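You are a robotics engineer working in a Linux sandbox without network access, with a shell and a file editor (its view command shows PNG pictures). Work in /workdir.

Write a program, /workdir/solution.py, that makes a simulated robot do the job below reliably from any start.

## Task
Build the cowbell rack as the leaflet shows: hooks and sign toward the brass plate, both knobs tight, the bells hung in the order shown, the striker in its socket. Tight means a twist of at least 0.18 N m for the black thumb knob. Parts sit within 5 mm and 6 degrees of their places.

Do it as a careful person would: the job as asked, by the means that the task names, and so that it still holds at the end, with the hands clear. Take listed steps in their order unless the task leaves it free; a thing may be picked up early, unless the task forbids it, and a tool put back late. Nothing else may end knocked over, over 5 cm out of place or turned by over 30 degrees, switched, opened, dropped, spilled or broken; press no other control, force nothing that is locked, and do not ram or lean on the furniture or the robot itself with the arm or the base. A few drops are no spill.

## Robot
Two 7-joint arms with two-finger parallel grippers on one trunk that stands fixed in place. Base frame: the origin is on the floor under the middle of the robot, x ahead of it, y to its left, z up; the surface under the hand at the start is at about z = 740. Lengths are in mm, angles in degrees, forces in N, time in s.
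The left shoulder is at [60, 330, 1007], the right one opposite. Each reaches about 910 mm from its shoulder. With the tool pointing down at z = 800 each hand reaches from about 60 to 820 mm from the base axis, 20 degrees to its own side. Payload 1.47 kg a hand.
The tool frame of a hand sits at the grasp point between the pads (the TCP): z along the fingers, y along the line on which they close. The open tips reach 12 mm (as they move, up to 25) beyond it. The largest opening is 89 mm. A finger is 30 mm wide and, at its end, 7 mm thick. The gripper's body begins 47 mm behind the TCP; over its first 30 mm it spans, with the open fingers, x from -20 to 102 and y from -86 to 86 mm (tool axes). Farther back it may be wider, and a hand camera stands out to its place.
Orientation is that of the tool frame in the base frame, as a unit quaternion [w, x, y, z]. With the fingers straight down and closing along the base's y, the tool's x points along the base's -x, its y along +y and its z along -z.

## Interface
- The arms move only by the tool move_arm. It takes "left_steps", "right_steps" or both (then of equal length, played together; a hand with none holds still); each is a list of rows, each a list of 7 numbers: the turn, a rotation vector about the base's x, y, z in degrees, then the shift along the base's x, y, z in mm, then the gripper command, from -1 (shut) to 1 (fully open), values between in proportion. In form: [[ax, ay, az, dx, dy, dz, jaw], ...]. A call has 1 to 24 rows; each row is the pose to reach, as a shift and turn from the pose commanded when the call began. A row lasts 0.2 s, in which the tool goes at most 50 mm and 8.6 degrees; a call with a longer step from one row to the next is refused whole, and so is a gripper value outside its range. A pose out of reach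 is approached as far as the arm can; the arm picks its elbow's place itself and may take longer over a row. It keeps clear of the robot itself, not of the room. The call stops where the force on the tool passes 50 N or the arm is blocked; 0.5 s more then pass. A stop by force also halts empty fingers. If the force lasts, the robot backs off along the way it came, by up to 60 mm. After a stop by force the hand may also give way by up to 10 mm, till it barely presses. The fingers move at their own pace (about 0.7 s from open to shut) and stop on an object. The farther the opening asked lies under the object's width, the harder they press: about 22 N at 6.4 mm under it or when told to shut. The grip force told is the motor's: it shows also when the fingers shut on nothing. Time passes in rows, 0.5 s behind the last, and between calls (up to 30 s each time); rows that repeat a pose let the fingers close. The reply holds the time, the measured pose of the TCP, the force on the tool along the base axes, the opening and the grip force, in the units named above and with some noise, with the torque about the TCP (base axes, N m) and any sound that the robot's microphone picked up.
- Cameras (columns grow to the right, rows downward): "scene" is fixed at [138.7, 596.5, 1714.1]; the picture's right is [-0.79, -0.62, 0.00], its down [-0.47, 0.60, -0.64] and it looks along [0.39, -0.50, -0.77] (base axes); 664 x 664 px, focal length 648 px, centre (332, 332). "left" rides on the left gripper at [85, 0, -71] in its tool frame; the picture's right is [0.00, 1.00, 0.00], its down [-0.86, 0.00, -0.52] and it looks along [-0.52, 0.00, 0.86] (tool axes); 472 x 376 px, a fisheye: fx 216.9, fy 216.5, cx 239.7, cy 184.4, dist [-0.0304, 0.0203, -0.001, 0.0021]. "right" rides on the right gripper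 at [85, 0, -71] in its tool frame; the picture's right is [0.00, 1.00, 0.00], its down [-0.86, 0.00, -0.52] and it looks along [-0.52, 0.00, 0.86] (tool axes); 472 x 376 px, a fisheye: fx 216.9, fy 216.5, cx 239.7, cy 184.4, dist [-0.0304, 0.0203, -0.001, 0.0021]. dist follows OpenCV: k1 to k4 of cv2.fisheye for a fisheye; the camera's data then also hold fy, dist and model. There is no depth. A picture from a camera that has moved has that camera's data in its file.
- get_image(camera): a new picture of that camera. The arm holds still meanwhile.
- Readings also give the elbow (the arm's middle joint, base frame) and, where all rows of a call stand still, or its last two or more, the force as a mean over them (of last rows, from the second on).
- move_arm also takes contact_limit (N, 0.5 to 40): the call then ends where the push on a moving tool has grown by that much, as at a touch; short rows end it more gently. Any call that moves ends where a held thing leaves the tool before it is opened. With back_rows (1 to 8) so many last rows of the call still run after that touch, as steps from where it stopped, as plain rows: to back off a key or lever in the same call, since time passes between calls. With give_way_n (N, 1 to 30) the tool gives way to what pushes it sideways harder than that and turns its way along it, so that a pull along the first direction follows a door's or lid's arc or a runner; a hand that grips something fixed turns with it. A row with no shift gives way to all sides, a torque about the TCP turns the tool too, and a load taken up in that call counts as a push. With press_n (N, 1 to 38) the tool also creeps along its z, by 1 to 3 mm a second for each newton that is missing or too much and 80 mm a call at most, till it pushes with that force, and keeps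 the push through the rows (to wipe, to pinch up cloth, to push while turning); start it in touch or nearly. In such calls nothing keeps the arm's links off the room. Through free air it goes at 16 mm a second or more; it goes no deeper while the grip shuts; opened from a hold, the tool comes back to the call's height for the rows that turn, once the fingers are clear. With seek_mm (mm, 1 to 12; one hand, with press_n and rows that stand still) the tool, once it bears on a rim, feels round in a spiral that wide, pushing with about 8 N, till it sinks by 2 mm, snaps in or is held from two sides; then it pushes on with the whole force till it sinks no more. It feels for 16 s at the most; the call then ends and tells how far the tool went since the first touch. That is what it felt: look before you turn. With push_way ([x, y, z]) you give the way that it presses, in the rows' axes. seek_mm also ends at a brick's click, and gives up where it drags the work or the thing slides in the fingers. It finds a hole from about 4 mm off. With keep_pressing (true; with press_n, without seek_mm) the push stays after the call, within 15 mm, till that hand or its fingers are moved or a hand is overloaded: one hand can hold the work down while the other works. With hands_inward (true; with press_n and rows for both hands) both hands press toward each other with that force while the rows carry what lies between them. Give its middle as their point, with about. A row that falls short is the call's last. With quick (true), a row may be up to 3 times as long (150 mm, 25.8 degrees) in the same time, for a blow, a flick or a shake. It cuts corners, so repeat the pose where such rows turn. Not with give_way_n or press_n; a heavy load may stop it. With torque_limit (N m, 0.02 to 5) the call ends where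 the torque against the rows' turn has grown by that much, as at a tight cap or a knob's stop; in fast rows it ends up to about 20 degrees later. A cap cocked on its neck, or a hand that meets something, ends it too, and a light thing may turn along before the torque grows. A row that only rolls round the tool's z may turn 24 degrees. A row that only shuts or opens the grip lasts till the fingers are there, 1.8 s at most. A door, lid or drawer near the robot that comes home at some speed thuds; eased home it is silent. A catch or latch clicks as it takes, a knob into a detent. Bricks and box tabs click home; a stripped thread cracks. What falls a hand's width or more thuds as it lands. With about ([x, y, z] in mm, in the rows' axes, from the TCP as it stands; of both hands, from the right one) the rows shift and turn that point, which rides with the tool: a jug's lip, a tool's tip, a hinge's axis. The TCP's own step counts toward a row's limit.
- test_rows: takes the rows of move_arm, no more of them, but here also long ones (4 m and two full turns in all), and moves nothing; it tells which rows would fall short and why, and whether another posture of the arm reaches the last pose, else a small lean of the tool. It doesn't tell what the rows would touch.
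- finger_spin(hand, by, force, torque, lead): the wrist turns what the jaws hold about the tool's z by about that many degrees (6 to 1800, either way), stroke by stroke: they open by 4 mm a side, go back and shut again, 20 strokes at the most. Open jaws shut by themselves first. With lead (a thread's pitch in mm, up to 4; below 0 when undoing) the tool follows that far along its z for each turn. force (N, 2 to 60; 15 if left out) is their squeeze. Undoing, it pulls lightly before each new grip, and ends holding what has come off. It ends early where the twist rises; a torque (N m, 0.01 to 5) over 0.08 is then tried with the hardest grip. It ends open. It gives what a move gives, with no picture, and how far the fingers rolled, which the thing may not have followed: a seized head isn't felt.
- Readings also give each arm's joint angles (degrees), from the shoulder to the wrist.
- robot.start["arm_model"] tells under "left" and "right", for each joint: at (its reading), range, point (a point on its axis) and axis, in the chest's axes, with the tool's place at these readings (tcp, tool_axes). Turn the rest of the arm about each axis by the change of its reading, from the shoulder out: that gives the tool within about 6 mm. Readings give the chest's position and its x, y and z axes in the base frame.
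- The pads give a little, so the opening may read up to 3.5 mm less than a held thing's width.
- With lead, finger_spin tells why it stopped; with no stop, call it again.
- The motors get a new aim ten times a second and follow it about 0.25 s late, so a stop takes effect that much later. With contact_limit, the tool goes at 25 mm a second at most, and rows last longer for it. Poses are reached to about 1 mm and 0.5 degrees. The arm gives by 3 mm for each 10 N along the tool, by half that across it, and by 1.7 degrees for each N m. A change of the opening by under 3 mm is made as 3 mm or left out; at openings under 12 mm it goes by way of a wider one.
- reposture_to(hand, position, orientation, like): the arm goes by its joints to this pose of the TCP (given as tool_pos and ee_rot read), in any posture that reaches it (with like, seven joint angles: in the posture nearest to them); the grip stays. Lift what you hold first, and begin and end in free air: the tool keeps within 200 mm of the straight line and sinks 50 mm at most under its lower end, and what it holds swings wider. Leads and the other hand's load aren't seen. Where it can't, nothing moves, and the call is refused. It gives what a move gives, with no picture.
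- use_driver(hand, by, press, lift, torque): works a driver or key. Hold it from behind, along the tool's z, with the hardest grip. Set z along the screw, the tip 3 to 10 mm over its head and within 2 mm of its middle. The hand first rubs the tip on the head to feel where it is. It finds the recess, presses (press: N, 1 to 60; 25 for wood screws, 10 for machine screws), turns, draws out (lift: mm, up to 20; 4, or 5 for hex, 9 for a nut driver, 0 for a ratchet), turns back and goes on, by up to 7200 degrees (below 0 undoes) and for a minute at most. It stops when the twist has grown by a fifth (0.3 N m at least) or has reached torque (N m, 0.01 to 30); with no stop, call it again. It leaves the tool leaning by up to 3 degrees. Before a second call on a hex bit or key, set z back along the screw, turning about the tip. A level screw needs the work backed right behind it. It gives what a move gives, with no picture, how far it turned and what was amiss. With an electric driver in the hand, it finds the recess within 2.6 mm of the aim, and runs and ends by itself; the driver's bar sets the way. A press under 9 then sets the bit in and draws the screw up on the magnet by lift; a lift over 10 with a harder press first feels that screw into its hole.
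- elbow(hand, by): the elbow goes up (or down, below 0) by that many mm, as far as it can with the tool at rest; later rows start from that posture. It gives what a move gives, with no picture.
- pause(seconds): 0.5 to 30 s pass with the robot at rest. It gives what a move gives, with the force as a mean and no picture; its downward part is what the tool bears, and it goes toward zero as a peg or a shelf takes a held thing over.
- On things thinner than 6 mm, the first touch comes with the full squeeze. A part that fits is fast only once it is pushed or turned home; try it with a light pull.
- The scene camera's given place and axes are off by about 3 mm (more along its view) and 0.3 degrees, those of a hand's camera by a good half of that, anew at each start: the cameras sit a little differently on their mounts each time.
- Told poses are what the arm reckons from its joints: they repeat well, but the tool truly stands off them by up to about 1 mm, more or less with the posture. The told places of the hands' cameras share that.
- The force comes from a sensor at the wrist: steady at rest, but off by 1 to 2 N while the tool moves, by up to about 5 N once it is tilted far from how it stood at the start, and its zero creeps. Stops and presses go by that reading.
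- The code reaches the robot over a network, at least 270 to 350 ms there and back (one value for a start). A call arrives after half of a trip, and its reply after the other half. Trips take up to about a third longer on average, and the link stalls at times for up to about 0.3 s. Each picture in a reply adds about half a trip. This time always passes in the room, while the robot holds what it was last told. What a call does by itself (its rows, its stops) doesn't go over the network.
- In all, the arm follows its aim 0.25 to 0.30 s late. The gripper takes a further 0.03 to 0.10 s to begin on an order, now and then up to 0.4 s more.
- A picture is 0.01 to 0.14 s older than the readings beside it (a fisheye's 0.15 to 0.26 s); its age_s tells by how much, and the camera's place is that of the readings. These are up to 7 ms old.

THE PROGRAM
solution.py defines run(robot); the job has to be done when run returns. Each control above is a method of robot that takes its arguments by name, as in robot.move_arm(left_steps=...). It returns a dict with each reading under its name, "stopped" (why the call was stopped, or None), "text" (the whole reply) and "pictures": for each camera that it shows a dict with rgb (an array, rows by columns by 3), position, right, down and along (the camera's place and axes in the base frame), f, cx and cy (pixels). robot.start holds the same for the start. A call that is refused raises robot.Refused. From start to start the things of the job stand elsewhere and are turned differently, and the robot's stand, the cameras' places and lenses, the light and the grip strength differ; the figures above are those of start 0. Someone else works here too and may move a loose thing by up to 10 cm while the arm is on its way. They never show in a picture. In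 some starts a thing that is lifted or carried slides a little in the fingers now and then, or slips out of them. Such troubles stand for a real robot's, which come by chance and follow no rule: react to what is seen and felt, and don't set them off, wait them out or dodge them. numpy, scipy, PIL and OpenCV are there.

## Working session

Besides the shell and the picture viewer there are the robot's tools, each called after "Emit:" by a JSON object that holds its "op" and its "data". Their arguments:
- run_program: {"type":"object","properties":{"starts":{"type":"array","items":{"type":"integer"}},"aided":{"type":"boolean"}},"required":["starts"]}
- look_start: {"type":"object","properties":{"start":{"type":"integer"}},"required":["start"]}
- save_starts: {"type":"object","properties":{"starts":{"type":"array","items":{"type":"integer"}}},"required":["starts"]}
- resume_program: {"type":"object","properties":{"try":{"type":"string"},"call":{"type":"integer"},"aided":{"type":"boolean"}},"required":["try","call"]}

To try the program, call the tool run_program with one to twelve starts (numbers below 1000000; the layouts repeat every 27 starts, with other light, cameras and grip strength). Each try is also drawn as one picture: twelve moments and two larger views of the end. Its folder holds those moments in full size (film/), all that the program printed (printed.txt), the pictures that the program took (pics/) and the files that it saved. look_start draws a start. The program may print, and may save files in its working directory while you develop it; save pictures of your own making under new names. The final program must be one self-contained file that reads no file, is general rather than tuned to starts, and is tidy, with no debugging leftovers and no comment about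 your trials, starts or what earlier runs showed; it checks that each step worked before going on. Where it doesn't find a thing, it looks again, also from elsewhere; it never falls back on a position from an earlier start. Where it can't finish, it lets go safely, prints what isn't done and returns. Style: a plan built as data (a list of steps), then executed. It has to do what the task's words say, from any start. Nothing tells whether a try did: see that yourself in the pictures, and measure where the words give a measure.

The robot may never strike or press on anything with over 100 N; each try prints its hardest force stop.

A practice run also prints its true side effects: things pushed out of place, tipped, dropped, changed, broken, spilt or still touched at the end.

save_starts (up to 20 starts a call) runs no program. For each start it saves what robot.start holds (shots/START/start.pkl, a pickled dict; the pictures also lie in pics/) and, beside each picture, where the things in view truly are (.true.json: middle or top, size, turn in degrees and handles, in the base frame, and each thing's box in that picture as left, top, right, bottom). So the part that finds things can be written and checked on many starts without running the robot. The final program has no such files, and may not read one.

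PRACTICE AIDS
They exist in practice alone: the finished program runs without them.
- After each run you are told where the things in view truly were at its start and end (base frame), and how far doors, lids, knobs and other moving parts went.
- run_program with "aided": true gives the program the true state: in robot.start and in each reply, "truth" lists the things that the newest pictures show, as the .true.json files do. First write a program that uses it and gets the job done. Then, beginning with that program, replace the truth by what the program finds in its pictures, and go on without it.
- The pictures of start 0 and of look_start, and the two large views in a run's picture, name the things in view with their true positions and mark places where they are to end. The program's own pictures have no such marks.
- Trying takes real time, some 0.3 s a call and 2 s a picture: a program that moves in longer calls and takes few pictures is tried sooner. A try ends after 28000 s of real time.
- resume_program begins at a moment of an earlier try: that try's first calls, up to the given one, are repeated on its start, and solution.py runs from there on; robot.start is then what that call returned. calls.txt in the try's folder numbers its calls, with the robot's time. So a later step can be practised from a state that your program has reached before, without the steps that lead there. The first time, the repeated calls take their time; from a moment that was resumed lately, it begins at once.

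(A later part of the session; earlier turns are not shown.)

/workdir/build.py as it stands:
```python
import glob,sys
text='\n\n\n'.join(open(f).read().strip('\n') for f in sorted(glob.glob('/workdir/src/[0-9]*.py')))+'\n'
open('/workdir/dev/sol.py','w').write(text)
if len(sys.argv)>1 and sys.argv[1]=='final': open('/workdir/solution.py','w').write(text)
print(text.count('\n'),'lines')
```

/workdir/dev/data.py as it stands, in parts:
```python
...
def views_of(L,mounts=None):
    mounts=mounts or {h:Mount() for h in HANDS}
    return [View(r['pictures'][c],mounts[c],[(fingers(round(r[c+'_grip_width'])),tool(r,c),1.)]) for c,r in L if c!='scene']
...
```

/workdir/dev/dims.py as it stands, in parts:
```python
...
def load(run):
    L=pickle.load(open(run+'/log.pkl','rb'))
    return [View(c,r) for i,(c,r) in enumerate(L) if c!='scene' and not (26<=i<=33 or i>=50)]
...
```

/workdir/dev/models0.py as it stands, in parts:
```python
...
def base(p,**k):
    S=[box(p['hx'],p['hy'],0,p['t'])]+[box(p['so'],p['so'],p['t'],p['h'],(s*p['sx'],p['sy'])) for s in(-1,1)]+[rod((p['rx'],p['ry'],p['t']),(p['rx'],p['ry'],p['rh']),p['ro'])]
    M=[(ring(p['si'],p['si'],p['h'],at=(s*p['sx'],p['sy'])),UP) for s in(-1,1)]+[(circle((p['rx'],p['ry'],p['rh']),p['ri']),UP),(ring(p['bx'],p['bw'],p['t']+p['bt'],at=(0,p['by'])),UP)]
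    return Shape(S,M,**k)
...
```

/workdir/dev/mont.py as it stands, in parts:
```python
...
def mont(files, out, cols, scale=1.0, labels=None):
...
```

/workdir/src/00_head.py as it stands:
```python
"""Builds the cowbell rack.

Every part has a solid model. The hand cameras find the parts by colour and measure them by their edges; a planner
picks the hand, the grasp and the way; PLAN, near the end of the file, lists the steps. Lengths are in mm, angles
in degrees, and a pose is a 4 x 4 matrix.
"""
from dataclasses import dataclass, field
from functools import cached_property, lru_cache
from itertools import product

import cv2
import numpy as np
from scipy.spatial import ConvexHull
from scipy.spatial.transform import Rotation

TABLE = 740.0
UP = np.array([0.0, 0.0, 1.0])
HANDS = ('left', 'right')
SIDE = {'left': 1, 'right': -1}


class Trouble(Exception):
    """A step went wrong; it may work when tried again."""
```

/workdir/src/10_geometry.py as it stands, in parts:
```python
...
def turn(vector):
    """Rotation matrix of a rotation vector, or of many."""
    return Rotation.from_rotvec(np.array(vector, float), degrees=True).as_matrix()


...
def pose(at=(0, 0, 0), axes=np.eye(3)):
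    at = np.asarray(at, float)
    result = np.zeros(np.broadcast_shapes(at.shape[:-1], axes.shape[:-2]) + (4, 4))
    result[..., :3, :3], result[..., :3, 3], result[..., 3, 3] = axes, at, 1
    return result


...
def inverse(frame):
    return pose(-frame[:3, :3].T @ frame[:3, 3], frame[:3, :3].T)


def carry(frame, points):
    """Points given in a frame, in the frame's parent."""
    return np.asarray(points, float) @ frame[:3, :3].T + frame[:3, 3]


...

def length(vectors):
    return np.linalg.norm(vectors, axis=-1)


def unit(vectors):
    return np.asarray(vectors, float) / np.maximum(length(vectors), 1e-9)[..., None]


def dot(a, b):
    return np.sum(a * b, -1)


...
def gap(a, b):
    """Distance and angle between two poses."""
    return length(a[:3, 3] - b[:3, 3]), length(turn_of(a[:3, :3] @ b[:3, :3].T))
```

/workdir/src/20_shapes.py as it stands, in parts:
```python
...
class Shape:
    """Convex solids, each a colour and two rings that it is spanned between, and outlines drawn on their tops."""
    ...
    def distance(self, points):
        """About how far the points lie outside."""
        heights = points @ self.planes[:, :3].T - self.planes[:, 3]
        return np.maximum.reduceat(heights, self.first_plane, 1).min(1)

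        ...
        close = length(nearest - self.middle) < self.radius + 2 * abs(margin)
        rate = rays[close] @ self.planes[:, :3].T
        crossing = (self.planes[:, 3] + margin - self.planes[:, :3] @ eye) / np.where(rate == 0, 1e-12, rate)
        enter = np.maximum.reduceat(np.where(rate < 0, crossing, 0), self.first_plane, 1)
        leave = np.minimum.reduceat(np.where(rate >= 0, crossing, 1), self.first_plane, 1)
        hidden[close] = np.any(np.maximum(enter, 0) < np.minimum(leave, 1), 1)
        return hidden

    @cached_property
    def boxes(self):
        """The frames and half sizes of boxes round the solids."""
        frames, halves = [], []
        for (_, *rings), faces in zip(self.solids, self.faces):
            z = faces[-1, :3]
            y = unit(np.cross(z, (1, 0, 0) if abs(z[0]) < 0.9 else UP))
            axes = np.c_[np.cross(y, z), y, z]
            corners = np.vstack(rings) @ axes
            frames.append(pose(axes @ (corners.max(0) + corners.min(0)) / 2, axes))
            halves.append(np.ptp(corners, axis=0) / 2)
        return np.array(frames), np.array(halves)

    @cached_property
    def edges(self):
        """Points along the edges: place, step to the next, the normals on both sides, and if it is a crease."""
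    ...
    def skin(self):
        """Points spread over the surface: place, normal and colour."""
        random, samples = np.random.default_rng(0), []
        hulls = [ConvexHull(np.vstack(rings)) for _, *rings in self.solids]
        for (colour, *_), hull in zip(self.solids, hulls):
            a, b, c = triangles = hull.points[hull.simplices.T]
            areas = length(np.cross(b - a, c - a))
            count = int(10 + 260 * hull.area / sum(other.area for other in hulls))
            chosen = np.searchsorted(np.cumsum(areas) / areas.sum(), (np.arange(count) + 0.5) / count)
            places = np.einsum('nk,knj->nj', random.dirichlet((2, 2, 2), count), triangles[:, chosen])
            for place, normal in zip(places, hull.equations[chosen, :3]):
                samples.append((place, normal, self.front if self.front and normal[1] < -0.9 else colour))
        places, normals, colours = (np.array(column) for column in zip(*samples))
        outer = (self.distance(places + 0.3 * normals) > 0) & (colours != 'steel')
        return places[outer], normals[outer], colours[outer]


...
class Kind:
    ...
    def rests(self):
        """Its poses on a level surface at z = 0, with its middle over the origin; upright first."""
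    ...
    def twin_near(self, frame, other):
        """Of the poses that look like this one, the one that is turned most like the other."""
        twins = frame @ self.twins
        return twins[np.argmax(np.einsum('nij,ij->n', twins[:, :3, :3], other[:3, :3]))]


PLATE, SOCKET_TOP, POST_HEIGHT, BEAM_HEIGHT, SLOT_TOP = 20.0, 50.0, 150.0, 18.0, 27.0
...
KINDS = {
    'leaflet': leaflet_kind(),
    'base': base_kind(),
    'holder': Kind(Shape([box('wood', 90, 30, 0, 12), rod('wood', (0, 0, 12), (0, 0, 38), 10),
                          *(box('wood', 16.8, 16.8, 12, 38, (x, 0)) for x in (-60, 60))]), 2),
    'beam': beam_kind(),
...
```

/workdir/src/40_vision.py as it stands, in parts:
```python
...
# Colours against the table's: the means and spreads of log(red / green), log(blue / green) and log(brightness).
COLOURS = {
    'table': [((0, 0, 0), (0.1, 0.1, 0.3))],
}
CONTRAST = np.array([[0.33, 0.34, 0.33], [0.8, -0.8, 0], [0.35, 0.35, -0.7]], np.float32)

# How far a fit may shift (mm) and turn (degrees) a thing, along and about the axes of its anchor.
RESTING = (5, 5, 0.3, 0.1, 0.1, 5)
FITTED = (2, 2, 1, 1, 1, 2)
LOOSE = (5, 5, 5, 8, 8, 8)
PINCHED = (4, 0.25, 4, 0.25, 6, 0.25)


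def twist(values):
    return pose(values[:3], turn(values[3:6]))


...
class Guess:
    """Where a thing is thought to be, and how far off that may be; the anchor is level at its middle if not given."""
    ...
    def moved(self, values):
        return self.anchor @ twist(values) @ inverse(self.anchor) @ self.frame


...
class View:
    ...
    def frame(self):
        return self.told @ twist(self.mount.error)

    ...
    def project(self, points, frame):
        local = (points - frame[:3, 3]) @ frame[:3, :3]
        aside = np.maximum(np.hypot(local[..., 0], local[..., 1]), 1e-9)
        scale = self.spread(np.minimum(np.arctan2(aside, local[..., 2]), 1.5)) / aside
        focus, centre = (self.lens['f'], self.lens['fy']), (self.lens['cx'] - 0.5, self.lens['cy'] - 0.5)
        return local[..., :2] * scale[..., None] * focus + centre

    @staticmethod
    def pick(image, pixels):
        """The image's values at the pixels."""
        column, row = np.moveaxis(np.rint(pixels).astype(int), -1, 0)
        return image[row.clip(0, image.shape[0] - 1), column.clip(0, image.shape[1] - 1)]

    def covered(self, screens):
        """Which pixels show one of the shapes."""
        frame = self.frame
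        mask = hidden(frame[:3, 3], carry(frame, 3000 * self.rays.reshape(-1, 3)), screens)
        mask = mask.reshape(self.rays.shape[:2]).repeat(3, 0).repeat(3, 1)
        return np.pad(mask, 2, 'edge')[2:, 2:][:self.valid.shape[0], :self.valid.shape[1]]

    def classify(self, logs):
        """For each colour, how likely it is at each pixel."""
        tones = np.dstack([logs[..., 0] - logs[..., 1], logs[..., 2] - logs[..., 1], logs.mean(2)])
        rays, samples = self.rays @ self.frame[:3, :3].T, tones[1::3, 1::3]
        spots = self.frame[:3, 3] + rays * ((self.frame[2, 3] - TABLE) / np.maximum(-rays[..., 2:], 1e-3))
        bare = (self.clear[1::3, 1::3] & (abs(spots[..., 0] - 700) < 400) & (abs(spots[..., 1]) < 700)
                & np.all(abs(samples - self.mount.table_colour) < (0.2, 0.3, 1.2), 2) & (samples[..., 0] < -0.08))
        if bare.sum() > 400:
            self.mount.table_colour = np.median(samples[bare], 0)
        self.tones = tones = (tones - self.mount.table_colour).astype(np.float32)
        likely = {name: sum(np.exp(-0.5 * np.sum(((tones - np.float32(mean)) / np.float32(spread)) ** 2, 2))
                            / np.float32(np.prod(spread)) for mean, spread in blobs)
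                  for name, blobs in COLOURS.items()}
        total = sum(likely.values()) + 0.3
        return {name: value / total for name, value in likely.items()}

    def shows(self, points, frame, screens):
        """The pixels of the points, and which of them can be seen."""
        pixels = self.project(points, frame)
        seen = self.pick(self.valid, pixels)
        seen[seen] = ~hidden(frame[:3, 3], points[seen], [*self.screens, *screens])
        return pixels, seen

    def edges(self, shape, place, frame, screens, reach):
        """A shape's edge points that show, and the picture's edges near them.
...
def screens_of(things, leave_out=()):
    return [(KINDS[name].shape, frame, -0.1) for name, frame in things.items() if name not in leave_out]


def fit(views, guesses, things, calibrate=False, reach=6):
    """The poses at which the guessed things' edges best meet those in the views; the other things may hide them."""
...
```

View /workdir/start0/pics/000_scene.png

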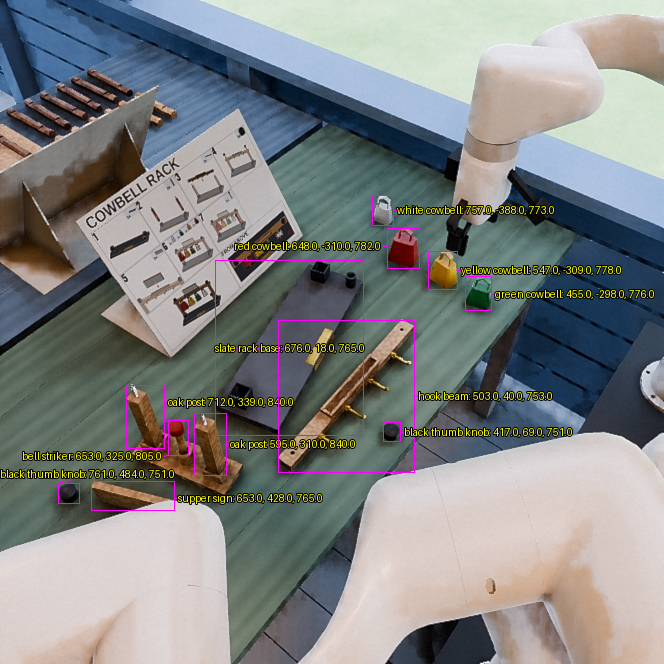

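```bash
cd /workdir && cat dev/mont.py dev/quick.py && cat > dev/t_col.py <<'E'
from data import *
D=pickle.load(open('/workdir/v/tones.pkl','rb'))
for k,v in sorted(D.items()):
    print(k,len(v),*[np.percentile(v[:,i],[5,25,50,75,95]) for i in range(3)])
L=pickle.load(open(f'/workdir/runs/014_start3/log.pkl','rb'))
ims=[r['pictures'][c]['rgb'][:320] for c,r in L if c!='scene']
im=np.vstack([np.hstack(ims[i:i+3]+[np.zeros_like(ims[0])]*(3-len(ims[i:i+3]))) for i in (0,3,6)])
cv2.imwrite('/workdir/v/a.png',im[...,::-1])
E
python dev/t_col.py
```

```text
import sys
from PIL import Image, ImageDraw
def mont(files, out, cols, scale=1.0, labels=None):
    ims=[Image.open(f).convert('RGB') if isinstance(f,str) else Image.fromarray(f) for f in files]
    ims=[i.resize((int(i.width*scale),int(i.height*scale)),Image.LANCZOS) for i in ims]
    w=max(i.width for i in ims);h=max(i.height for i in ims)
    rows=(len(ims)+cols-1)//cols
    M=Image.new('RGB',(w*cols,h*rows))
    d=ImageDraw.Draw(M)
    for k,i in enumerate(ims):
        M.paste(i,((k%cols)*w,(k//cols)*h))
        l=labels[k] if labels else (files[k][-30:] if isinstance(files[k],str) else str(k))
        d.text(((k%cols)*w+3,(k//cols)*h+3),l,fill=(255,255,0))
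    M.save(out)
if __name__=='__main__':
    mont(sys.argv[4:],sys.argv[1],int(sys.argv[2]),float(sys.argv[3]))
from hand0 import *
from fitter import *
from dims import grip_block
import models0 as m
P=dict(base=dict(m.base.p,t=19.2,so=15.3,si=13.1,sy=22.3,rx=173.1,ry=-43.8,rh=48,ro=11,ri=8.2,bt=1.2),beam=dict(m.beam.p,t=18,ox=76.1,ix=71.2,iy=7.5,px=37,z0=9,z1=9,cy=23.2,cr=5,r=2.5,y1=54.5,y2=54.5,z2=16),post=m.post.p,knob=dict(m.knob.p,h=16,r2=7.8),sign=m.sign.p,striker=dict(m.striker.p,r=6,R=11.5))
SH={k:getattr(m,k)(v) for k,v in P.items()}
for k,(a,b,a1,b1,top) in dict(red=(31,21.2,22.6,14,83),yellow=(27.7,19,20.2,12.5,76.6),green=(24.3,16.5,17.6,10.8,70.8),white=(21.5,14.7,16,9.8,65.7)).items():
    SH[k]=m.bell(dict(a0=a,b0=b,c0=5.1,a1=a1,b1=b1,c1=4.1,h=top-27.5,t=1.1,w=5,lx0=12.2,lx=12.2,lh=top-8.8,top=top))
tw=lambda x:pose(x[:3],turn(np.degrees(x[3:])))
MOUNT={'left':np.zeros(6),'right':np.zeros(6)}
def vw(b,h):
    b.pic(h);v=View(h,b.log[-1][1]);v.hands[h]=(b.T(h),b.r[h+'_grip_width']);return v
def fit(B,V,cal=False,sig0=(4,4,.4,.001,.001,.05)):
    nb=len(B);N=6*nb+12+3*len(V);sig=np.r_[np.tile(sig0,nb),np.tile([2,2,2,.004,.004,.004],2)*(1 if cal else 1e-4),np.full(3*len(V),.25)]
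    X=np.zeros(N);F0=[F for k,F in B];im={'left':6*nb,'right':6*nb+6}
    for reach,s0,s1 in [(6,3,2),(4,1.5,1),(3,1,.7),(2,.6,.5)]:
        Fs=[F@tw(X[6*i:6*i+6]) for i,F in enumerate(F0)];blocks=[]
        for vi,v in enumerate(V):
            j=im[v.name];l=6*nb+12+3*vi;v.frame=v.told@tw(MOUNT[v.name]+X[j:j+6])@pose(X[l:l+3])
            T,w=v.hands[v.name];gb=(grip_block(w),T,1.)
            for bi,(k,_) in enumerate(B):
                F=Fs[bi];idx,Pw,uv,n,g,wt,outl=edge_rows(v,SH[k],F,[gb]+[(SH[B[j][0]],Fs[j],-.1) for j in range(nb) if j!=bi])
                if len(idx)<10: continue
                off,s=find_edges(v,uv,n,reach);g1=g@F[:3,:3];gc=-g@v.frame[:3,:3]
                blocks.append((np.r_[6*bi+np.arange(6),j+np.arange(6),l+np.arange(3)],np.c_[g1,np.cross(SH[k].points[idx],g1),gc,np.cross(carry(inverse(v.frame),Pw),gc),gc],off,s,wt))
        d=np.zeros(N)
        for sg in np.linspace(s0,s1,5):
            H=np.diag(1/sig**2);b=-X/sig**2
            for cols,J,off,s,wt in blocks:
                r=off-(J@d[cols])[:,None];w=s*np.exp(-.5*(r/sg)**2);w=w/(w.sum(1,keepdims=True)+.25)*wt[:,None]
                H[np.ix_(cols,cols)]+=(J.T*w.sum(1))@J/(4*sg**2);b[cols]+=J.T@(w*off).sum(1)/(4*sg**2)
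            d=np.linalg.solve(H,b)
        X+=d
    if cal:
        for h in MOUNT: MOUNT[h]=MOUNT[h]+X[im[h]:im[h]+6]
        print('mount',{h:np.round(v*[1,1,1,57,57,57],2).tolist() for h,v in MOUNT.items()})
    out=[F@tw(X[6*i:6*i+6]) for i,F in enumerate(F0)]
    for (k,_),F in zip(B,out): print('fit',k,np.round(F[:3,3],2),np.round(turn_of(F),2))
    return out
def look(b,h,target,yaw,dist,tilt=0):
    R=down(yaw,tilt);b.go(h,np.array(target)-dist*(R@np.array([-.52,0,.86]))-R@np.array([85,0,-71.]),R);return vw(b,h)
(np.str_('black'), 'base') 1257 [-0.02  0.07  0.13  0.2   0.3 ] [0.03 0.13 0.19 0.23 0.3 ] [-2.17 -1.79 -1.41 -1.05 -0.61]
(np.str_('black'), 'knob') 8200 [-0.05  0.04  0.11  0.18  0.28] [-0.06  0.03  0.1   0.16  0.23] [-1.76 -1.13 -0.82 -0.64 -0.41]
(np.str_('green'), 'bell') 4552 [-1.94 -1.49 -1.12 -0.63 -0.24] [-0.75 -0.58 -0.46 -0.32 -0.07] [-1.46 -1.2  -0.94 -0.51  0.13]
(np.str_('red'), 'bell') 4542 [0.63 1.25 1.8  2.13 2.38] [-0.68 -0.38 -0.17 -0.01  0.17] [-1.58 -1.39 -1.12 -0.53  0.13]
(np.str_('red'), 'striker') 1118 [0.69 1.11 1.35 1.53 2.07] [-0.51 -0.19 -0.05  0.04  0.14] [-1.39 -0.93 -0.69 -0.52 -0.32]
(np.str_('slate'), 'base') 6338 [0.06 0.13 0.15 0.18 0.25] [0.11 0.18 0.2  0.23 0.28] [-0.75 -0.24 -0.15 -0.07  0.09]
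('table', '') 9198 [-0.07 -0.02  0.01  0.05  0.11] [-0.1  -0.04 -0.02  0.01  0.04] [-0.47 -0.16 -0.03  0.06  0.19]
(np.str_('white'), 'bell') 4188 [0.11 0.15 0.18 0.22 0.29] [-0.04  0.04  0.08  0.11  0.15] [0.07 0.3  0.45 0.59 0.74]
(np.str_('white'), 'leaflet') 2450 [0.12 0.17 0.2  0.25 0.45] [-0.21  0.04  0.07  0.11  0.17] [-0.72 -0.01  0.45  0.57  0.75]
(np.str_('white'), 'sign') 2190 [0.02 0.07 0.1  0.12 0.18] [0.06 0.09 0.12 0.15 0.2 ] [0.1  0.36 0.45 0.51 0.64]
(np.str_('wood'), 'beam') 4706 [0.29 0.36 0.42 0.51 0.66] [-0.77 -0.39 -0.26 -0.13 -0.04] [-0.75 -0.42 -0.05  0.38  0.55]
(np.str_('wood'), 'holder') 4720 [0.27 0.42 0.47 0.53 0.6 ] [-0.66 -0.46 -0.37 -0.3  -0.18] [-0.93 -0.49 -0.26 -0.09  0.13]
(np.str_('wood'), 'post') 6175 [0.33 0.39 0.44 0.51 0.59] [-0.8  -0.51 -0.39 -0.3  -0.19] [-1.12 -0.53 -0.19 -0.01  0.16]
(np.str_('wood'), 'sign') 1152 [0.24 0.33 0.37 0.43 0.53] [-0.69 -0.28 -0.16 -0.11 -0.04] [-1.36 -0.28  0.22  0.33  0.46]
(np.str_('wood'), 'striker') 1663 [0.32 0.4  0.45 0.51 0.61] [-0.71 -0.47 -0.36 -0.28 -0.18] [-1.13 -0.6  -0.37 -0.18  0.03]
(np.str_('yellow'), 'base') 496 [0.21 0.29 0.38 0.54 0.67] [-2.15 -1.52 -0.72 -0.29 -0.07] [-0.92 -0.54 -0.07  0.47  0.67]
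(np.str_('yellow'), 'beam') 2095 [0.13 0.25 0.32 0.39 0.51] [-1.01 -0.6  -0.4  -0.26 -0.11] [-0.87 -0.38 -0.15  0.09  0.36]
(np.str_('yellow'), 'bell') 3967 [0.28 0.37 0.44 0.5  0.59] [-2.38 -2.08 -1.42 -0.71 -0.22] [-0.79 -0.62 -0.34  0.1   0.44]
```

View /workdir/v/a.png

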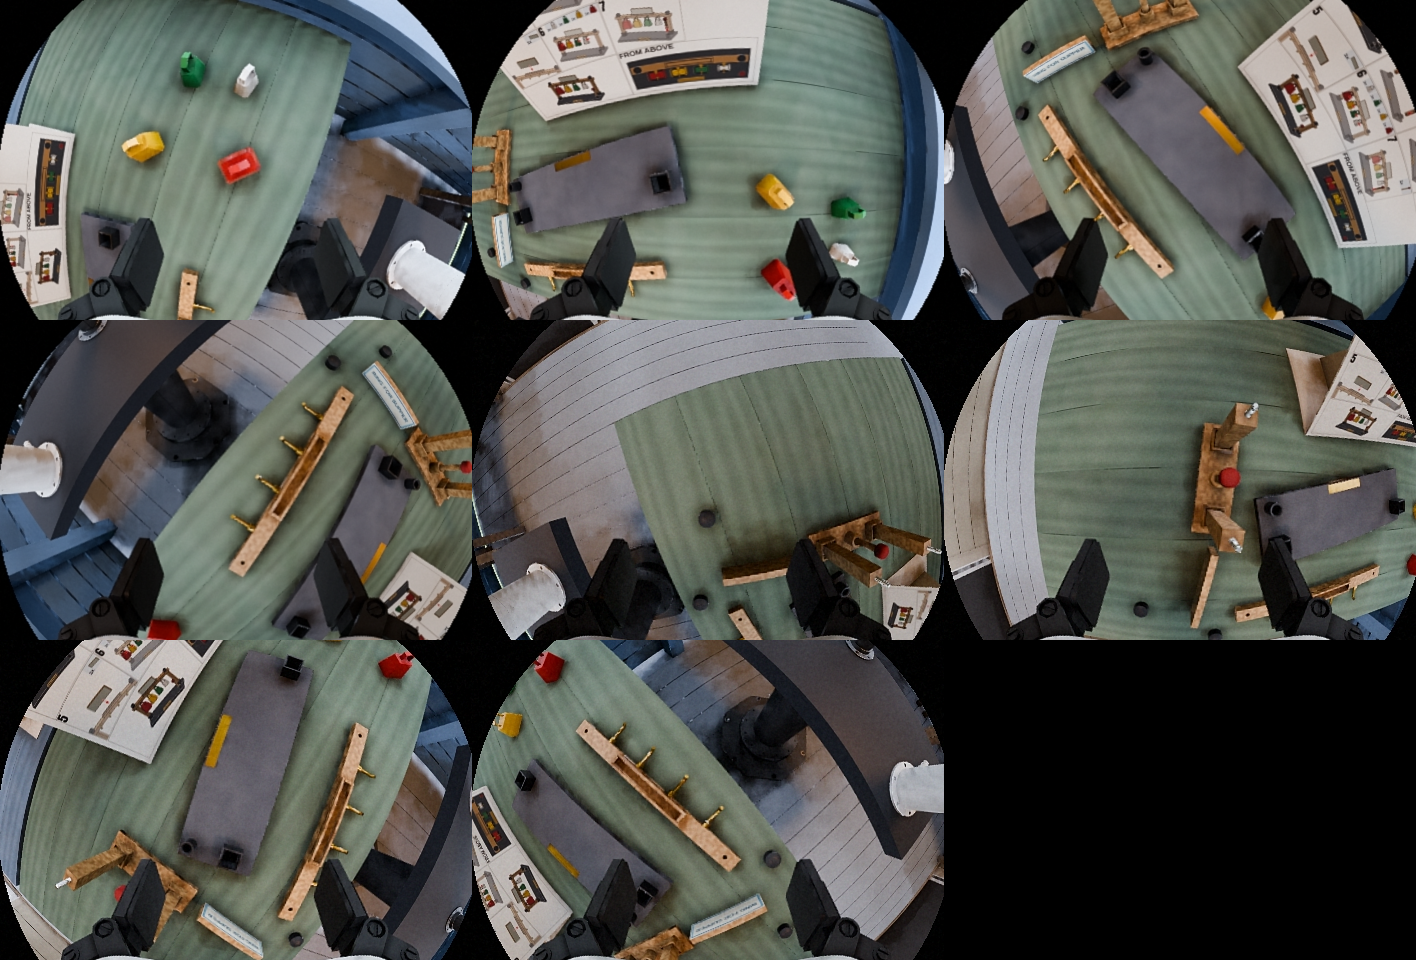

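```bash
cd /workdir && cat > dev/t_col.py <<'E'
from data import *
D=pickle.load(open('/workdir/v/tones.pkl','rb'))
C={}
for (c,k),v in D.items():
    if (c,k) in(('yellow','beam'),('white','leaflet')): continue
    C.setdefault(str(c),[]).append(v)
for c,n in dict(table=2,slate=2,black=2,wood=3,red=2,yellow=3,green=2,white=2).items():
    X=np.vstack(C[c]);o=np.argsort(X[:,2]);m=np.array([np.median(X[p],0) for p in np.array_split(o,n)]);s=np.tile(X.std(0),(n,1));w=np.ones(n)/n
    for _ in range(60):
        p=w*np.exp(-.5*(((X[:,None]-m)/s)**2).sum(2))/s.prod(1)/15.7;p/=p.sum(1,keepdims=True)+.004
        w=p.mean(0);m=(p.T@X)/p.sum(0)[:,None];s=np.sqrt(np.einsum('nk,nkj->kj',p,(X[:,None]-m)**2)/p.sum(0)[:,None])
    print(c,[(round(a,2),tuple(b.round(2).tolist()),tuple(d.round(2).tolist())) for a,b,d in zip(w.tolist(),m,s)])
E
python dev/t_col.py
```

```text
table [(0.3, (0.07, -0.06, -0.19), (0.04, 0.04, 0.26)), (0.69, (-0.01, -0.0, -0.01), (0.04, 0.03, 0.12))]
slate [(0.21, (0.17, 0.17, -0.36), (0.08, 0.07, 0.39)), (0.76, (0.15, 0.21, -0.13), (0.04, 0.04, 0.1))]
black [(0.43, (0.08, 0.1, -1.35), (0.1, 0.1, 0.43)), (0.56, (0.14, 0.11, -0.71), (0.09, 0.08, 0.2))]
wood [(0.24, (0.56, -0.61, -0.66), (0.06, 0.15, 0.36)), (0.46, (0.45, -0.36, -0.21), (0.05, 0.07, 0.24)), (0.28, (0.35, -0.16, 0.12), (0.05, 0.08, 0.34))]
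red [(0.54, (2.01, -0.31, -1.28), (0.28, 0.23, 0.24)), (0.43, (1.09, -0.01, -0.43), (0.34, 0.14, 0.37))]
yellow [(0.48, (0.5, -1.98, -0.6), (0.07, 0.36, 0.17)), (0.32, (0.4, -0.95, -0.05), (0.06, 0.35, 0.23)), (0.18, (0.3, -0.31, 0.41), (0.06, 0.14, 0.17))]
green [(0.69, (-1.35, -0.54, -1.08), (0.38, 0.13, 0.28)), (0.3, (-0.46, -0.21, -0.25), (0.21, 0.13, 0.36))]
white [(0.22, (0.24, 0.02, 0.25), (0.04, 0.05, 0.17)), (0.76, (0.13, 0.11, 0.49), (0.05, 0.04, 0.15))]
```

```bash
cd /workdir && python - <<'E'
import re
s=open('src/40_vision.py').read()
s=s.replace("""COLOURS = {
    'table': [((0, 0, 0), (0.1, 0.1, 0.3))],
}""","""COLOURS = {
    'table': [((0, 0, 0), (0.05, 0.045, 0.14)), ((0.04, -0.05, -0.25), (0.06, 0.06, 0.3))],
    'slate': [((0.15, 0.21, -0.13), (0.05, 0.05, 0.13)), ((0.17, 0.17, -0.3), (0.09, 0.08, 0.33))],
    'black': [((0.09, 0.1, -1.4), (0.12, 0.12, 0.45)), ((0.14, 0.1, -0.75), (0.1, 0.09, 0.22))],
    'white': [((0.13, 0.11, 0.5), (0.06, 0.055, 0.17)), ((0.23, 0.03, 0.27), (0.055, 0.06, 0.2))],
    'wood': [((0.56, -0.6, -0.66), (0.09, 0.17, 0.38)), ((0.45, -0.36, -0.2), (0.07, 0.09, 0.27)),
             ((0.36, -0.16, 0.12), (0.06, 0.09, 0.36))],
    'yellow': [((0.5, -2, -0.6), (0.1, 0.4, 0.25)), ((0.4, -0.95, -0.05), (0.08, 0.35, 0.27)),
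               ((0.3, -0.36, 0.4), (0.07, 0.14, 0.2))],
    'red': [((2, -0.3, -1.3), (0.35, 0.25, 0.3)), ((1.1, 0, -0.45), (0.35, 0.16, 0.4))],
    'green': [((-1.35, -0.54, -1.1), (0.42, 0.16, 0.33)), ((-0.5, -0.22, -0.3), (0.22, 0.14, 0.4))],
}""")
s=s.replace("self.tones = tones = (tones","tones = (tones")
s=s.replace("return pose(values[:3], turn(values[3:6]))","return pose(values[..., :3], turn(values[..., 3:6]))")
s=s.replace("""        return {name: value / total for name, value in likely.items()}
""","""        return np.array([value / total for value in likely.values()])
""")
s=s.replace("""        likely = {name: sum(np.exp(-0.5 * np.sum(((tones - np.float32(mean)) / np.float32(spread)) ** 2, 2))
                            / np.float32(np.prod(spread)) for mean, spread in blobs)
                  for name, blobs in COLOURS.items()}
        total = sum(likely.values()) + 0.3
        return np.array([value / total for value in likely.values()])
""","""        likely = np.dstack([sum(np.exp(-0.5 * np.sum(((tones - mean) / spread) ** 2, 2)) / np.prod(spread)
                                for mean, spread in np.float32(blobs)) for blobs in COLOURS.values()])
        return likely / (likely.sum(2, keepdims=True) + 0.3)
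""")
s=s.replace('''"""For each colour, how likely it is at each pixel."""''','''"""At each pixel, how likely each colour is."""''')
s=s.replace('''    def pick(image, pixels):
        """The image's values at the pixels."""
        column, row = np.moveaxis(np.rint(pixels).astype(int), -1, 0)
        return image[row.clip(0, image.shape[0] - 1), column.clip(0, image.shape[1] - 1)]
''','''    def pick(image, pixels, *layers):
        """The image's values at the pixels."""
        column, row = np.moveaxis(np.rint(pixels).astype(int), -1, 0)
        return image[(row.clip(0, image.shape[0] - 1), column.clip(0, image.shape[1] - 1), *layers)]
''')
s=s.replace('''    def shows(self, points, frame, screens):''','''    def unexplained(self, things):
        """For each pixel, how far its colour is not that of a known thing there."""
        weight = self.clear.astype(np.float32)
        for layer, colour in enumerate(COLOURS):
            parts = [(KINDS[name].shape.parts.get(colour), frame, 3) for name, frame in things.items()]
            weight -= self.colours[..., layer] * self.covered([part for part in parts if part[0]]) * self.clear
        return weight

    def shows(self, points, frame, screens):''')
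s=s.replace("""CONTRAST =""","""LAYER = {colour: layer for layer, colour in enumerate(COLOURS)}
CONTRAST =""")
open('src/40_vision.py','w').write(s)
s=open('src/20_shapes.py').read()
s=s.replace('''    @cached_property
    def boxes(self):''','''    @cached_property
    def parts(self):
        """For each of its colours, the shape of the solids that show it."""
        return {colour: Shape([solid for solid in self.solids if colour in (solid[0], self.front)])
                for colour in {self.front, *(solid[0] for solid in self.solids)} - {None}}

    @cached_property
    def boxes(self):''')
s=s.replace('''        """Points spread over the surface: place, normal and colour."""''','''        """Points spread over the surface, in no order: place, normal and the colour's layer."""''')
s=s.replace('''        outer = (self.distance(places + 0.3 * normals) > 0) & (colours != 'steel')
        return places[outer], normals[outer], colours[outer]''','''        outer = random.permutation(np.flatnonzero((self.distance(places + 0.3 * normals) > 0) & (colours != 'steel')))
        return places[outer], normals[outer], np.array([LAYER[colour] for colour in colours[outer]])''')
open('src/20_shapes.py','w').write(s)
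E
cat > src/45_search.py <<'E'
def agreement(views, name, frame, things):
    """How well the views bear out a thing at this pose, from 0 to 1, and how many views' worth of it they show."""
    shape, screens = KINDS[name].shape, screens_of(things, [name])
    places, normals, layers = shape.skin
    colour, edge, shown = np.zeros(2), np.zeros(2), 0.0
    for view in views:
        eye = view.frame
        facing = dot(unit(carry(inverse(frame), eye[:3, 3]) - places), normals).clip(0)
        pixels, seen = view.shows(carry(frame, places), eye, [(shape, frame, -0.15), *screens])
        nearness = min(1.0, 300 / length(eye[:3, 3] - carry(frame, shape.middle))) ** 2
        colour += nearness * np.array([facing * seen @ view.pick(view.colours, pixels, layers), facing @ seen])
        shown += nearness * (facing @ seen) / facing.sum()
        found = view.edges(shape, frame, eye, screens, 2)
        if found:
            offsets, strength, weight = found[2:]
            edge += weight @ (strength * np.exp(-offsets ** 2)).max(1), weight.sum()
    return np.sqrt(colour[0] / (colour[1] + 2) * edge[0] / (edge[1] + 2)), shown


def likeliest(views, weights, shape, frames):
    """Of many poses of a shape, the few distinct ones at which the views show most of its colours."""
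    for keep, count in ((len(frames) // 12 + 2000, 10), (1500, 40), (200, None)):
        places, normals, layers = (values[:count] for values in shape.skin)
        scores = []
        for batch in np.array_split(frames, len(frames) * len(places) // 200000 + 1):
            points = places @ batch[:, :3, :3].transpose(0, 2, 1) + batch[:, None, :3, 3]
            outward, found, sought = normals @ batch[:, :3, :3].transpose(0, 2, 1), 0, 0.15 * len(places)
            for view, weight in zip(views, weights):
                pixels = view.project(points, view.frame)
                share = view.pick(weight, pixels) * (0.3 + (dot(view.frame[:3, 3] - points, outward) > 0))
                found, sought = found + dot(share, view.pick(view.colours, pixels, layers)), sought + share.sum(1)
            scores.append(found / sought)
        frames = frames[np.argsort(-np.concatenate(scores))[:keep]]
    chosen = []
    while len(frames) and len(chosen) < 3:
        chosen.append(frames[0])
        apart = length((frames - frames[0])[:, :3] @ np.c_[shape.corners[::5], np.ones(len(shape.corners[::5]))].T, 1)
        frames = frames[apart.max(1) > 8 + shape.radius / 10]
    return chosen


def best_fit(views, guesses, things):
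    """Of several guesses at one thing, the fitted pose that agrees best with the views, and how well it does."""
    frames = [fit(views, [guess], things)[0] for guess in guesses]
    scores = [agreement(views, guesses[0].name, frame, things) for frame in frames]
    best = np.argmax([score * shown / (shown + 0.1) for score, shown in scores])
    return frames[best], *scores[best]


def track(views, guess, things):
    """Measures a thing that is at or near its guessed pose."""
    others = {name: frame for name, frame in things.items() if name != guess.name}
    near = guess.moved(np.random.default_rng(0).normal(size=(1500, 6)) * guess.freedom * 2)
    frames = likeliest(views, [view.clear for view in views], guess.shape, near)
    return best_fit(views, [guess, *(replace(guess, frame=frame) for frame in frames)], others)


def search(views, name, things, outline):
    """Looks for a thing, lying on any side, all over the table and the base."""
    kind, others = KINDS[name], {other: frame for other, frame in things.items() if other != name}
    shape, weights = kind.shape, [view.unexplained(others) for view in views]
    spacing = np.clip(shape.radius / 14, 4, 14)
    cells = grid(spacing)
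    cells = cells[inside(outline, cells) > 0]
    if 'base' in others:
        cells[:, 2] += PLATE * np.all(abs(carry(inverse(others['base']), cells))[:, :2] < (195, 62), 1)
    guesses = []
    for rest in kind.rests:
        points, found, sought = cells + carry(rest, shape.middle), 0, 0.5
        for view, weight in zip(views, weights):
            pixels, seen = view.shows(points, view.frame, screens_of(others))
            share = view.pick(weight, pixels) * seen
            colours = view.pick(view.colours, pixels)[:, np.unique(shape.skin[2])].sum(1)
            found, sought = found + share * colours, sought + share
        spots = np.argsort(-found / sought)[:min(900, np.sum(found / sought > 0.25))]
        if not len(spots):
            continue
        span = 360 / kind.folds if rest is kind.rests[0] else 360
        yaws = np.linspace(0, span, int(span * shape.radius / 115 / spacing) + 1, endpoint=False)
        frames = pose(cells[spots, None], turn(np.outer(yaws, UP))).reshape(-1, 4, 4) @ rest
        frames = likeliest(views, weights, shape, frames)
        guesses += [Guess(name, frame) for frame in (*frames, Guess(name, frames[0]).moved(np.r_[0, 0, 0, 0, 0, 180]))]
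    return best_fit(views, guesses, others) if guesses else (None, 0.0, 0.0)


def grid(spacing):
    """Points at the table's height, wherever the table may be."""
    x, y = np.meshgrid(np.arange(240, 1200, spacing), np.arange(-900, 900, spacing))
    return np.c_[x.ravel(), y.ravel(), np.full(x.size, TABLE)]


def table_outline(views):
    """The lines that bound the table, as rows (a, b, c) with a x + b y + c below zero inside."""
    cells = grid(5)
    found, sought = np.zeros((2, len(cells)))
    for view in views:
        pixels = view.project(cells, view.frame)
        seen = view.pick(view.clear, pixels) & (length(cells - view.frame[:3, 3]) < 750)
        found, sought = found + seen * view.pick(view.colours, pixels, LAYER['table']), sought + seen
    bare = np.uint8(found > 0.6 * sought).reshape(len(np.unique(cells[:, 1])), -1)
    _, patches, sizes, _ = cv2.connectedComponentsWithStats(cv2.morphologyEx(bare, cv2.MORPH_OPEN, np.ones((7, 7))))
    large = (patches > 0) & (sizes[patches, cv2.CC_STAT_AREA] > 1200)
    if not large.any():
        raise Trouble('the table is not in sight')
    return ConvexHull(cells[large.ravel(), :2]).equations


def inside(outline, points):
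    """How far the points lie inside the outline."""
    return -(points[..., :2] @ outline[:, :2].T + outline[:, 2]).max(-1)
E
sed -i 's/^from dataclasses import dataclass, field/from dataclasses import dataclass, replace/' src/00_head.py
python - <<'E'
s=open('/workdir/src/10_geometry.py').read()
s=s.replace("def length(vectors):\n    return np.linalg.norm(vectors, axis=-1)","def length(vectors, axis=-1):\n    return np.linalg.norm(vectors, axis=axis)")
open('/workdir/src/10_geometry.py','w').write(s)
E
python build.py; cat > dev/t_search.py <<'E'
from data import *
import time
FT=pickle.load(open('/workdir/v/fits14.pkl','rb'));ims=[]
for s in map(int,sys.argv[1:]):
    L=pickle.load(open(f'/workdir/runs/014_start{s}/log.pkl','rb'))
    V=views_of(L);T=FT[s][0];out=table_outline(V);things={};line=[];t0=time.time()
    for n in KINDS:
        t1=time.time();F,a,sh=search(V,n,things,out)
        if F is None: line.append(f'{n}:NONE');continue
        things[n]=F
        c=[T[k] for k in T if KINDS[k] is KINDS[n]]
        e=min([gap(KINDS[n].twin_near(F,G),G) for G in c],default=(0,0))
        line.append(f'{n[:3]}:{a:.2f}/{sh:.1f}'+(f' ERR {e[0]:.0f},{e[1]:.0f}' if e[0]>6 or e[1]>9 else ''))
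        if n in('base','beam'):
            things.update(zip(list(things),fit(V,[Guess(k,f) for k,f in things.items()],{},True)))
    print(s,round(time.time()-t0),' '.join(line),flush=True)
    g=grid(5);im=np.zeros((len(g),3));w=np.zeros(len(g))
    for v in V:
        px=v.project(g,v.frame);se=v.pick(v.clear,px)*length(g-v.frame[:3,3])**-4.;im+=v.pick(v.lens['rgb'],px)*se[:,None];w+=se
    im=im/(w[:,None]+1e-20);im[abs(inside(out,g))<3]=(255,0,255);ims.append(im.reshape(360,-1,3).transpose(1,0,2)[::-1,::-1].astype('u1'))
mont(ims,f'/workdir/v/s{sys.argv[1]}.png',3)
E
(python dev/t_search.py 0 1 2 3 4 5 > /tmp/a.txt 2>&1 &  python dev/t_search.py 6 7 8 9 10 11 > /tmp/b.txt 2>&1; wait); cat /tmp/a.txt /tmp/b.txt
```

```text
773 lines
0 52 lea:0.44/0.7 ERR 40,12 bas:0.68/3.2 hol:0.68/2.0 bea:0.53/3.0 ERR 73,0 fir:0.69/1.4 ERR 12,2 sec:0.70/1.9 ERR 12,0 str:0.56/1.5 ERR 12,1 sig:0.82/1.3 red:0.85/2.3 yel:0.83/2.6 gre:0.79/2.2 whi:0.51/2.3 ERR 381,123 fir:0.82/1.0 sec:0.37/1.9 ERR 475,180
1 49 lea:0.14/0.5 bas:0.65/2.7 hol:0.64/2.0 bea:0.51/3.1 ERR 74,0 fir:0.70/1.9 ERR 12,0 sec:0.51/2.8 ERR 300,90 str:0.54/1.6 ERR 12,1 sig:0.49/1.5 ERR 614,142 red:0.77/2.7 yel:0.76/3.0 gre:0.77/1.4 whi:0.49/1.7 ERR 698,108 fir:0.74/2.6 sec:0.36/0.8 ERR 686,180
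2 53 lea:0.40/0.7 ERR 66,8 bas:0.64/3.3 hol:0.65/2.7 bea:0.50/2.4 ERR 35,180 fir:0.70/1.9 ERR 12,0 sec:0.69/3.0 ERR 12,1 str:0.49/2.2 ERR 12,2 sig:0.47/2.4 ERR 210,119 red:0.79/0.9 yel:0.78/2.0 gre:0.72/1.6 whi:0.50/2.4 ERR 546,102 fir:0.71/2.1 sec:0.65/3.0
3 55 lea:0.47/0.5 ERR 70,2 bas:0.71/3.2 hol:0.67/2.3 bea:0.69/2.6 fir:0.72/2.1 ERR 12,2 sec:0.70/2.4 ERR 12,4 str:0.27/1.8 ERR 487,6 sig:0.79/3.3 red:0.85/1.6 yel:0.77/1.4 gre:0.80/1.1 whi:0.45/2.5 ERR 654,98 fir:0.77/2.3 sec:0.75/2.4
4 54 lea:0.41/0.7 ERR 23,9 bas:0.59/2.6 hol:0.62/2.8 bea:0.51/2.8 ERR 25,0 fir:0.69/2.5 ERR 12,2 sec:0.67/2.3 ERR 12,0 str:0.53/1.7 ERR 12,5 sig:0.78/1.6 red:0.87/2.7 yel:0.80/1.5 gre:0.78/2.1 whi:0.75/1.2 fir:0.75/3.1 sec:0.66/3.5
5 51 lea:0.52/0.5 ERR 70,1 bas:0.63/3.2 hol:0.66/2.0 bea:0.70/3.0 fir:0.63/1.3 ERR 13,1 sec:0.56/1.8 ERR 13,2 str:0.28/2.2 ERR 614,5 sig:0.81/1.4 red:0.81/2.1 yel:0.75/1.4 gre:0.80/2.5 whi:0.47/2.3 ERR 669,98 fir:0.71/3.2 sec:0.45/1.0 ERR 220,90
6 49 lea:0.39/1.1 ERR 53,3 bas:0.70/3.3 hol:0.63/1.8 bea:0.66/2.1 fir:0.69/1.1 ERR 13,1 sec:0.46/1.4 ERR 15,35 str:0.57/1.4 ERR 12,4 sig:0.85/1.2 red:0.79/3.6 yel:0.80/2.1 gre:0.80/1.3 whi:0.50/2.6 ERR 250,99 fir:0.72/2.8 sec:0.40/1.4 ERR 219,90
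7 48 lea:0.39/0.7 ERR 48,14 bas:0.70/3.1 hol:0.64/2.8 bea:0.54/2.8 ERR 26,180 fir:0.70/2.1 ERR 12,0 sec:0.64/2.6 ERR 12,1 str:0.52/2.6 ERR 12,7 sig:0.77/1.6 red:0.78/1.6 yel:0.76/1.0 gre:0.80/2.9 whi:0.72/2.5 fir:0.76/3.4 sec:0.70/2.3
8 51 lea:0.34/1.2 ERR 88,114 bas:0.62/2.6 hol:0.66/2.5 bea:0.69/2.3 fir:0.76/2.4 ERR 12,1 sec:0.68/1.5 ERR 12,1 str:0.50/2.2 ERR 15,1 sig:0.80/2.0 red:0.87/1.1 yel:0.79/0.8 gre:0.81/1.2 whi:0.35/2.4 ERR 572,73 fir:0.35/1.2 ERR 374,4 sec:0.33/2.0 ERR 336,4
9 55 lea:0.37/1.2 ERR 73,167 bas:0.66/3.1 hol:0.65/2.0 bea:0.71/3.0 fir:0.62/1.8 ERR 14,3 sec:0.24/1.1 ERR 372,3 str:0.54/1.7 ERR 13,4 sig:0.87/1.2 red:0.84/3.0 yel:0.80/1.6 gre:0.81/1.8 whi:0.76/3.1 fir:0.76/1.6 sec:0.51/1.6 ERR 419,90
10 52 lea:0.43/0.7 ERR 44,4 bas:0.67/2.7 hol:0.62/2.8 bea:0.70/2.6 fir:0.68/3.3 ERR 12,1 sec:0.59/2.0 ERR 13,22 str:0.46/2.6 ERR 16,0 sig:0.75/1.9 red:0.80/0.7 yel:0.82/1.9 gre:0.77/1.2 whi:0.73/1.7 fir:0.71/2.7 sec:0.40/1.6 ERR 167,90
11 52 lea:0.36/1.1 ERR 25,169 bas:0.61/3.2 hol:0.61/2.9 bea:0.64/2.8 fir:0.69/2.4 ERR 12,0 sec:0.61/3.3 ERR 12,1 str:0.49/2.6 ERR 12,7 sig:0.80/2.6 red:0.79/0.8 yel:0.78/1.8 gre:0.77/1.5 whi:0.42/2.1 ERR 665,111 fir:0.67/2.0 sec:0.31/1.5 ERR 546,7
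```

```bash
cd /workdir && cat > dev/t_cls.py <<'E'
from data import *
s=int(sys.argv[1]);L=pickle.load(open(f'/workdir/runs/014_start{s}/log.pkl','rb'));V=views_of(L)
pal=np.array([(0,90,0),(130,130,220),(60,60,60),(255,255,255),(170,100,40),(255,255,0),(255,0,0),(0,255,0)])
ims=[]
for i in map(int,sys.argv[2:]):
    v=V[i];c=v.colours@pal+(1-v.colours.sum(2))[...,None]*(255,0,255);ims+=[v.lens['rgb'][:310],(c*v.clear[...,None]).clip(0,255).astype('u1')[:310]]
mont(ims,'/workdir/v/a.png',2,1.3)
E
python dev/t_cls.py 1 1 2 6
```

```text
(no output)
```

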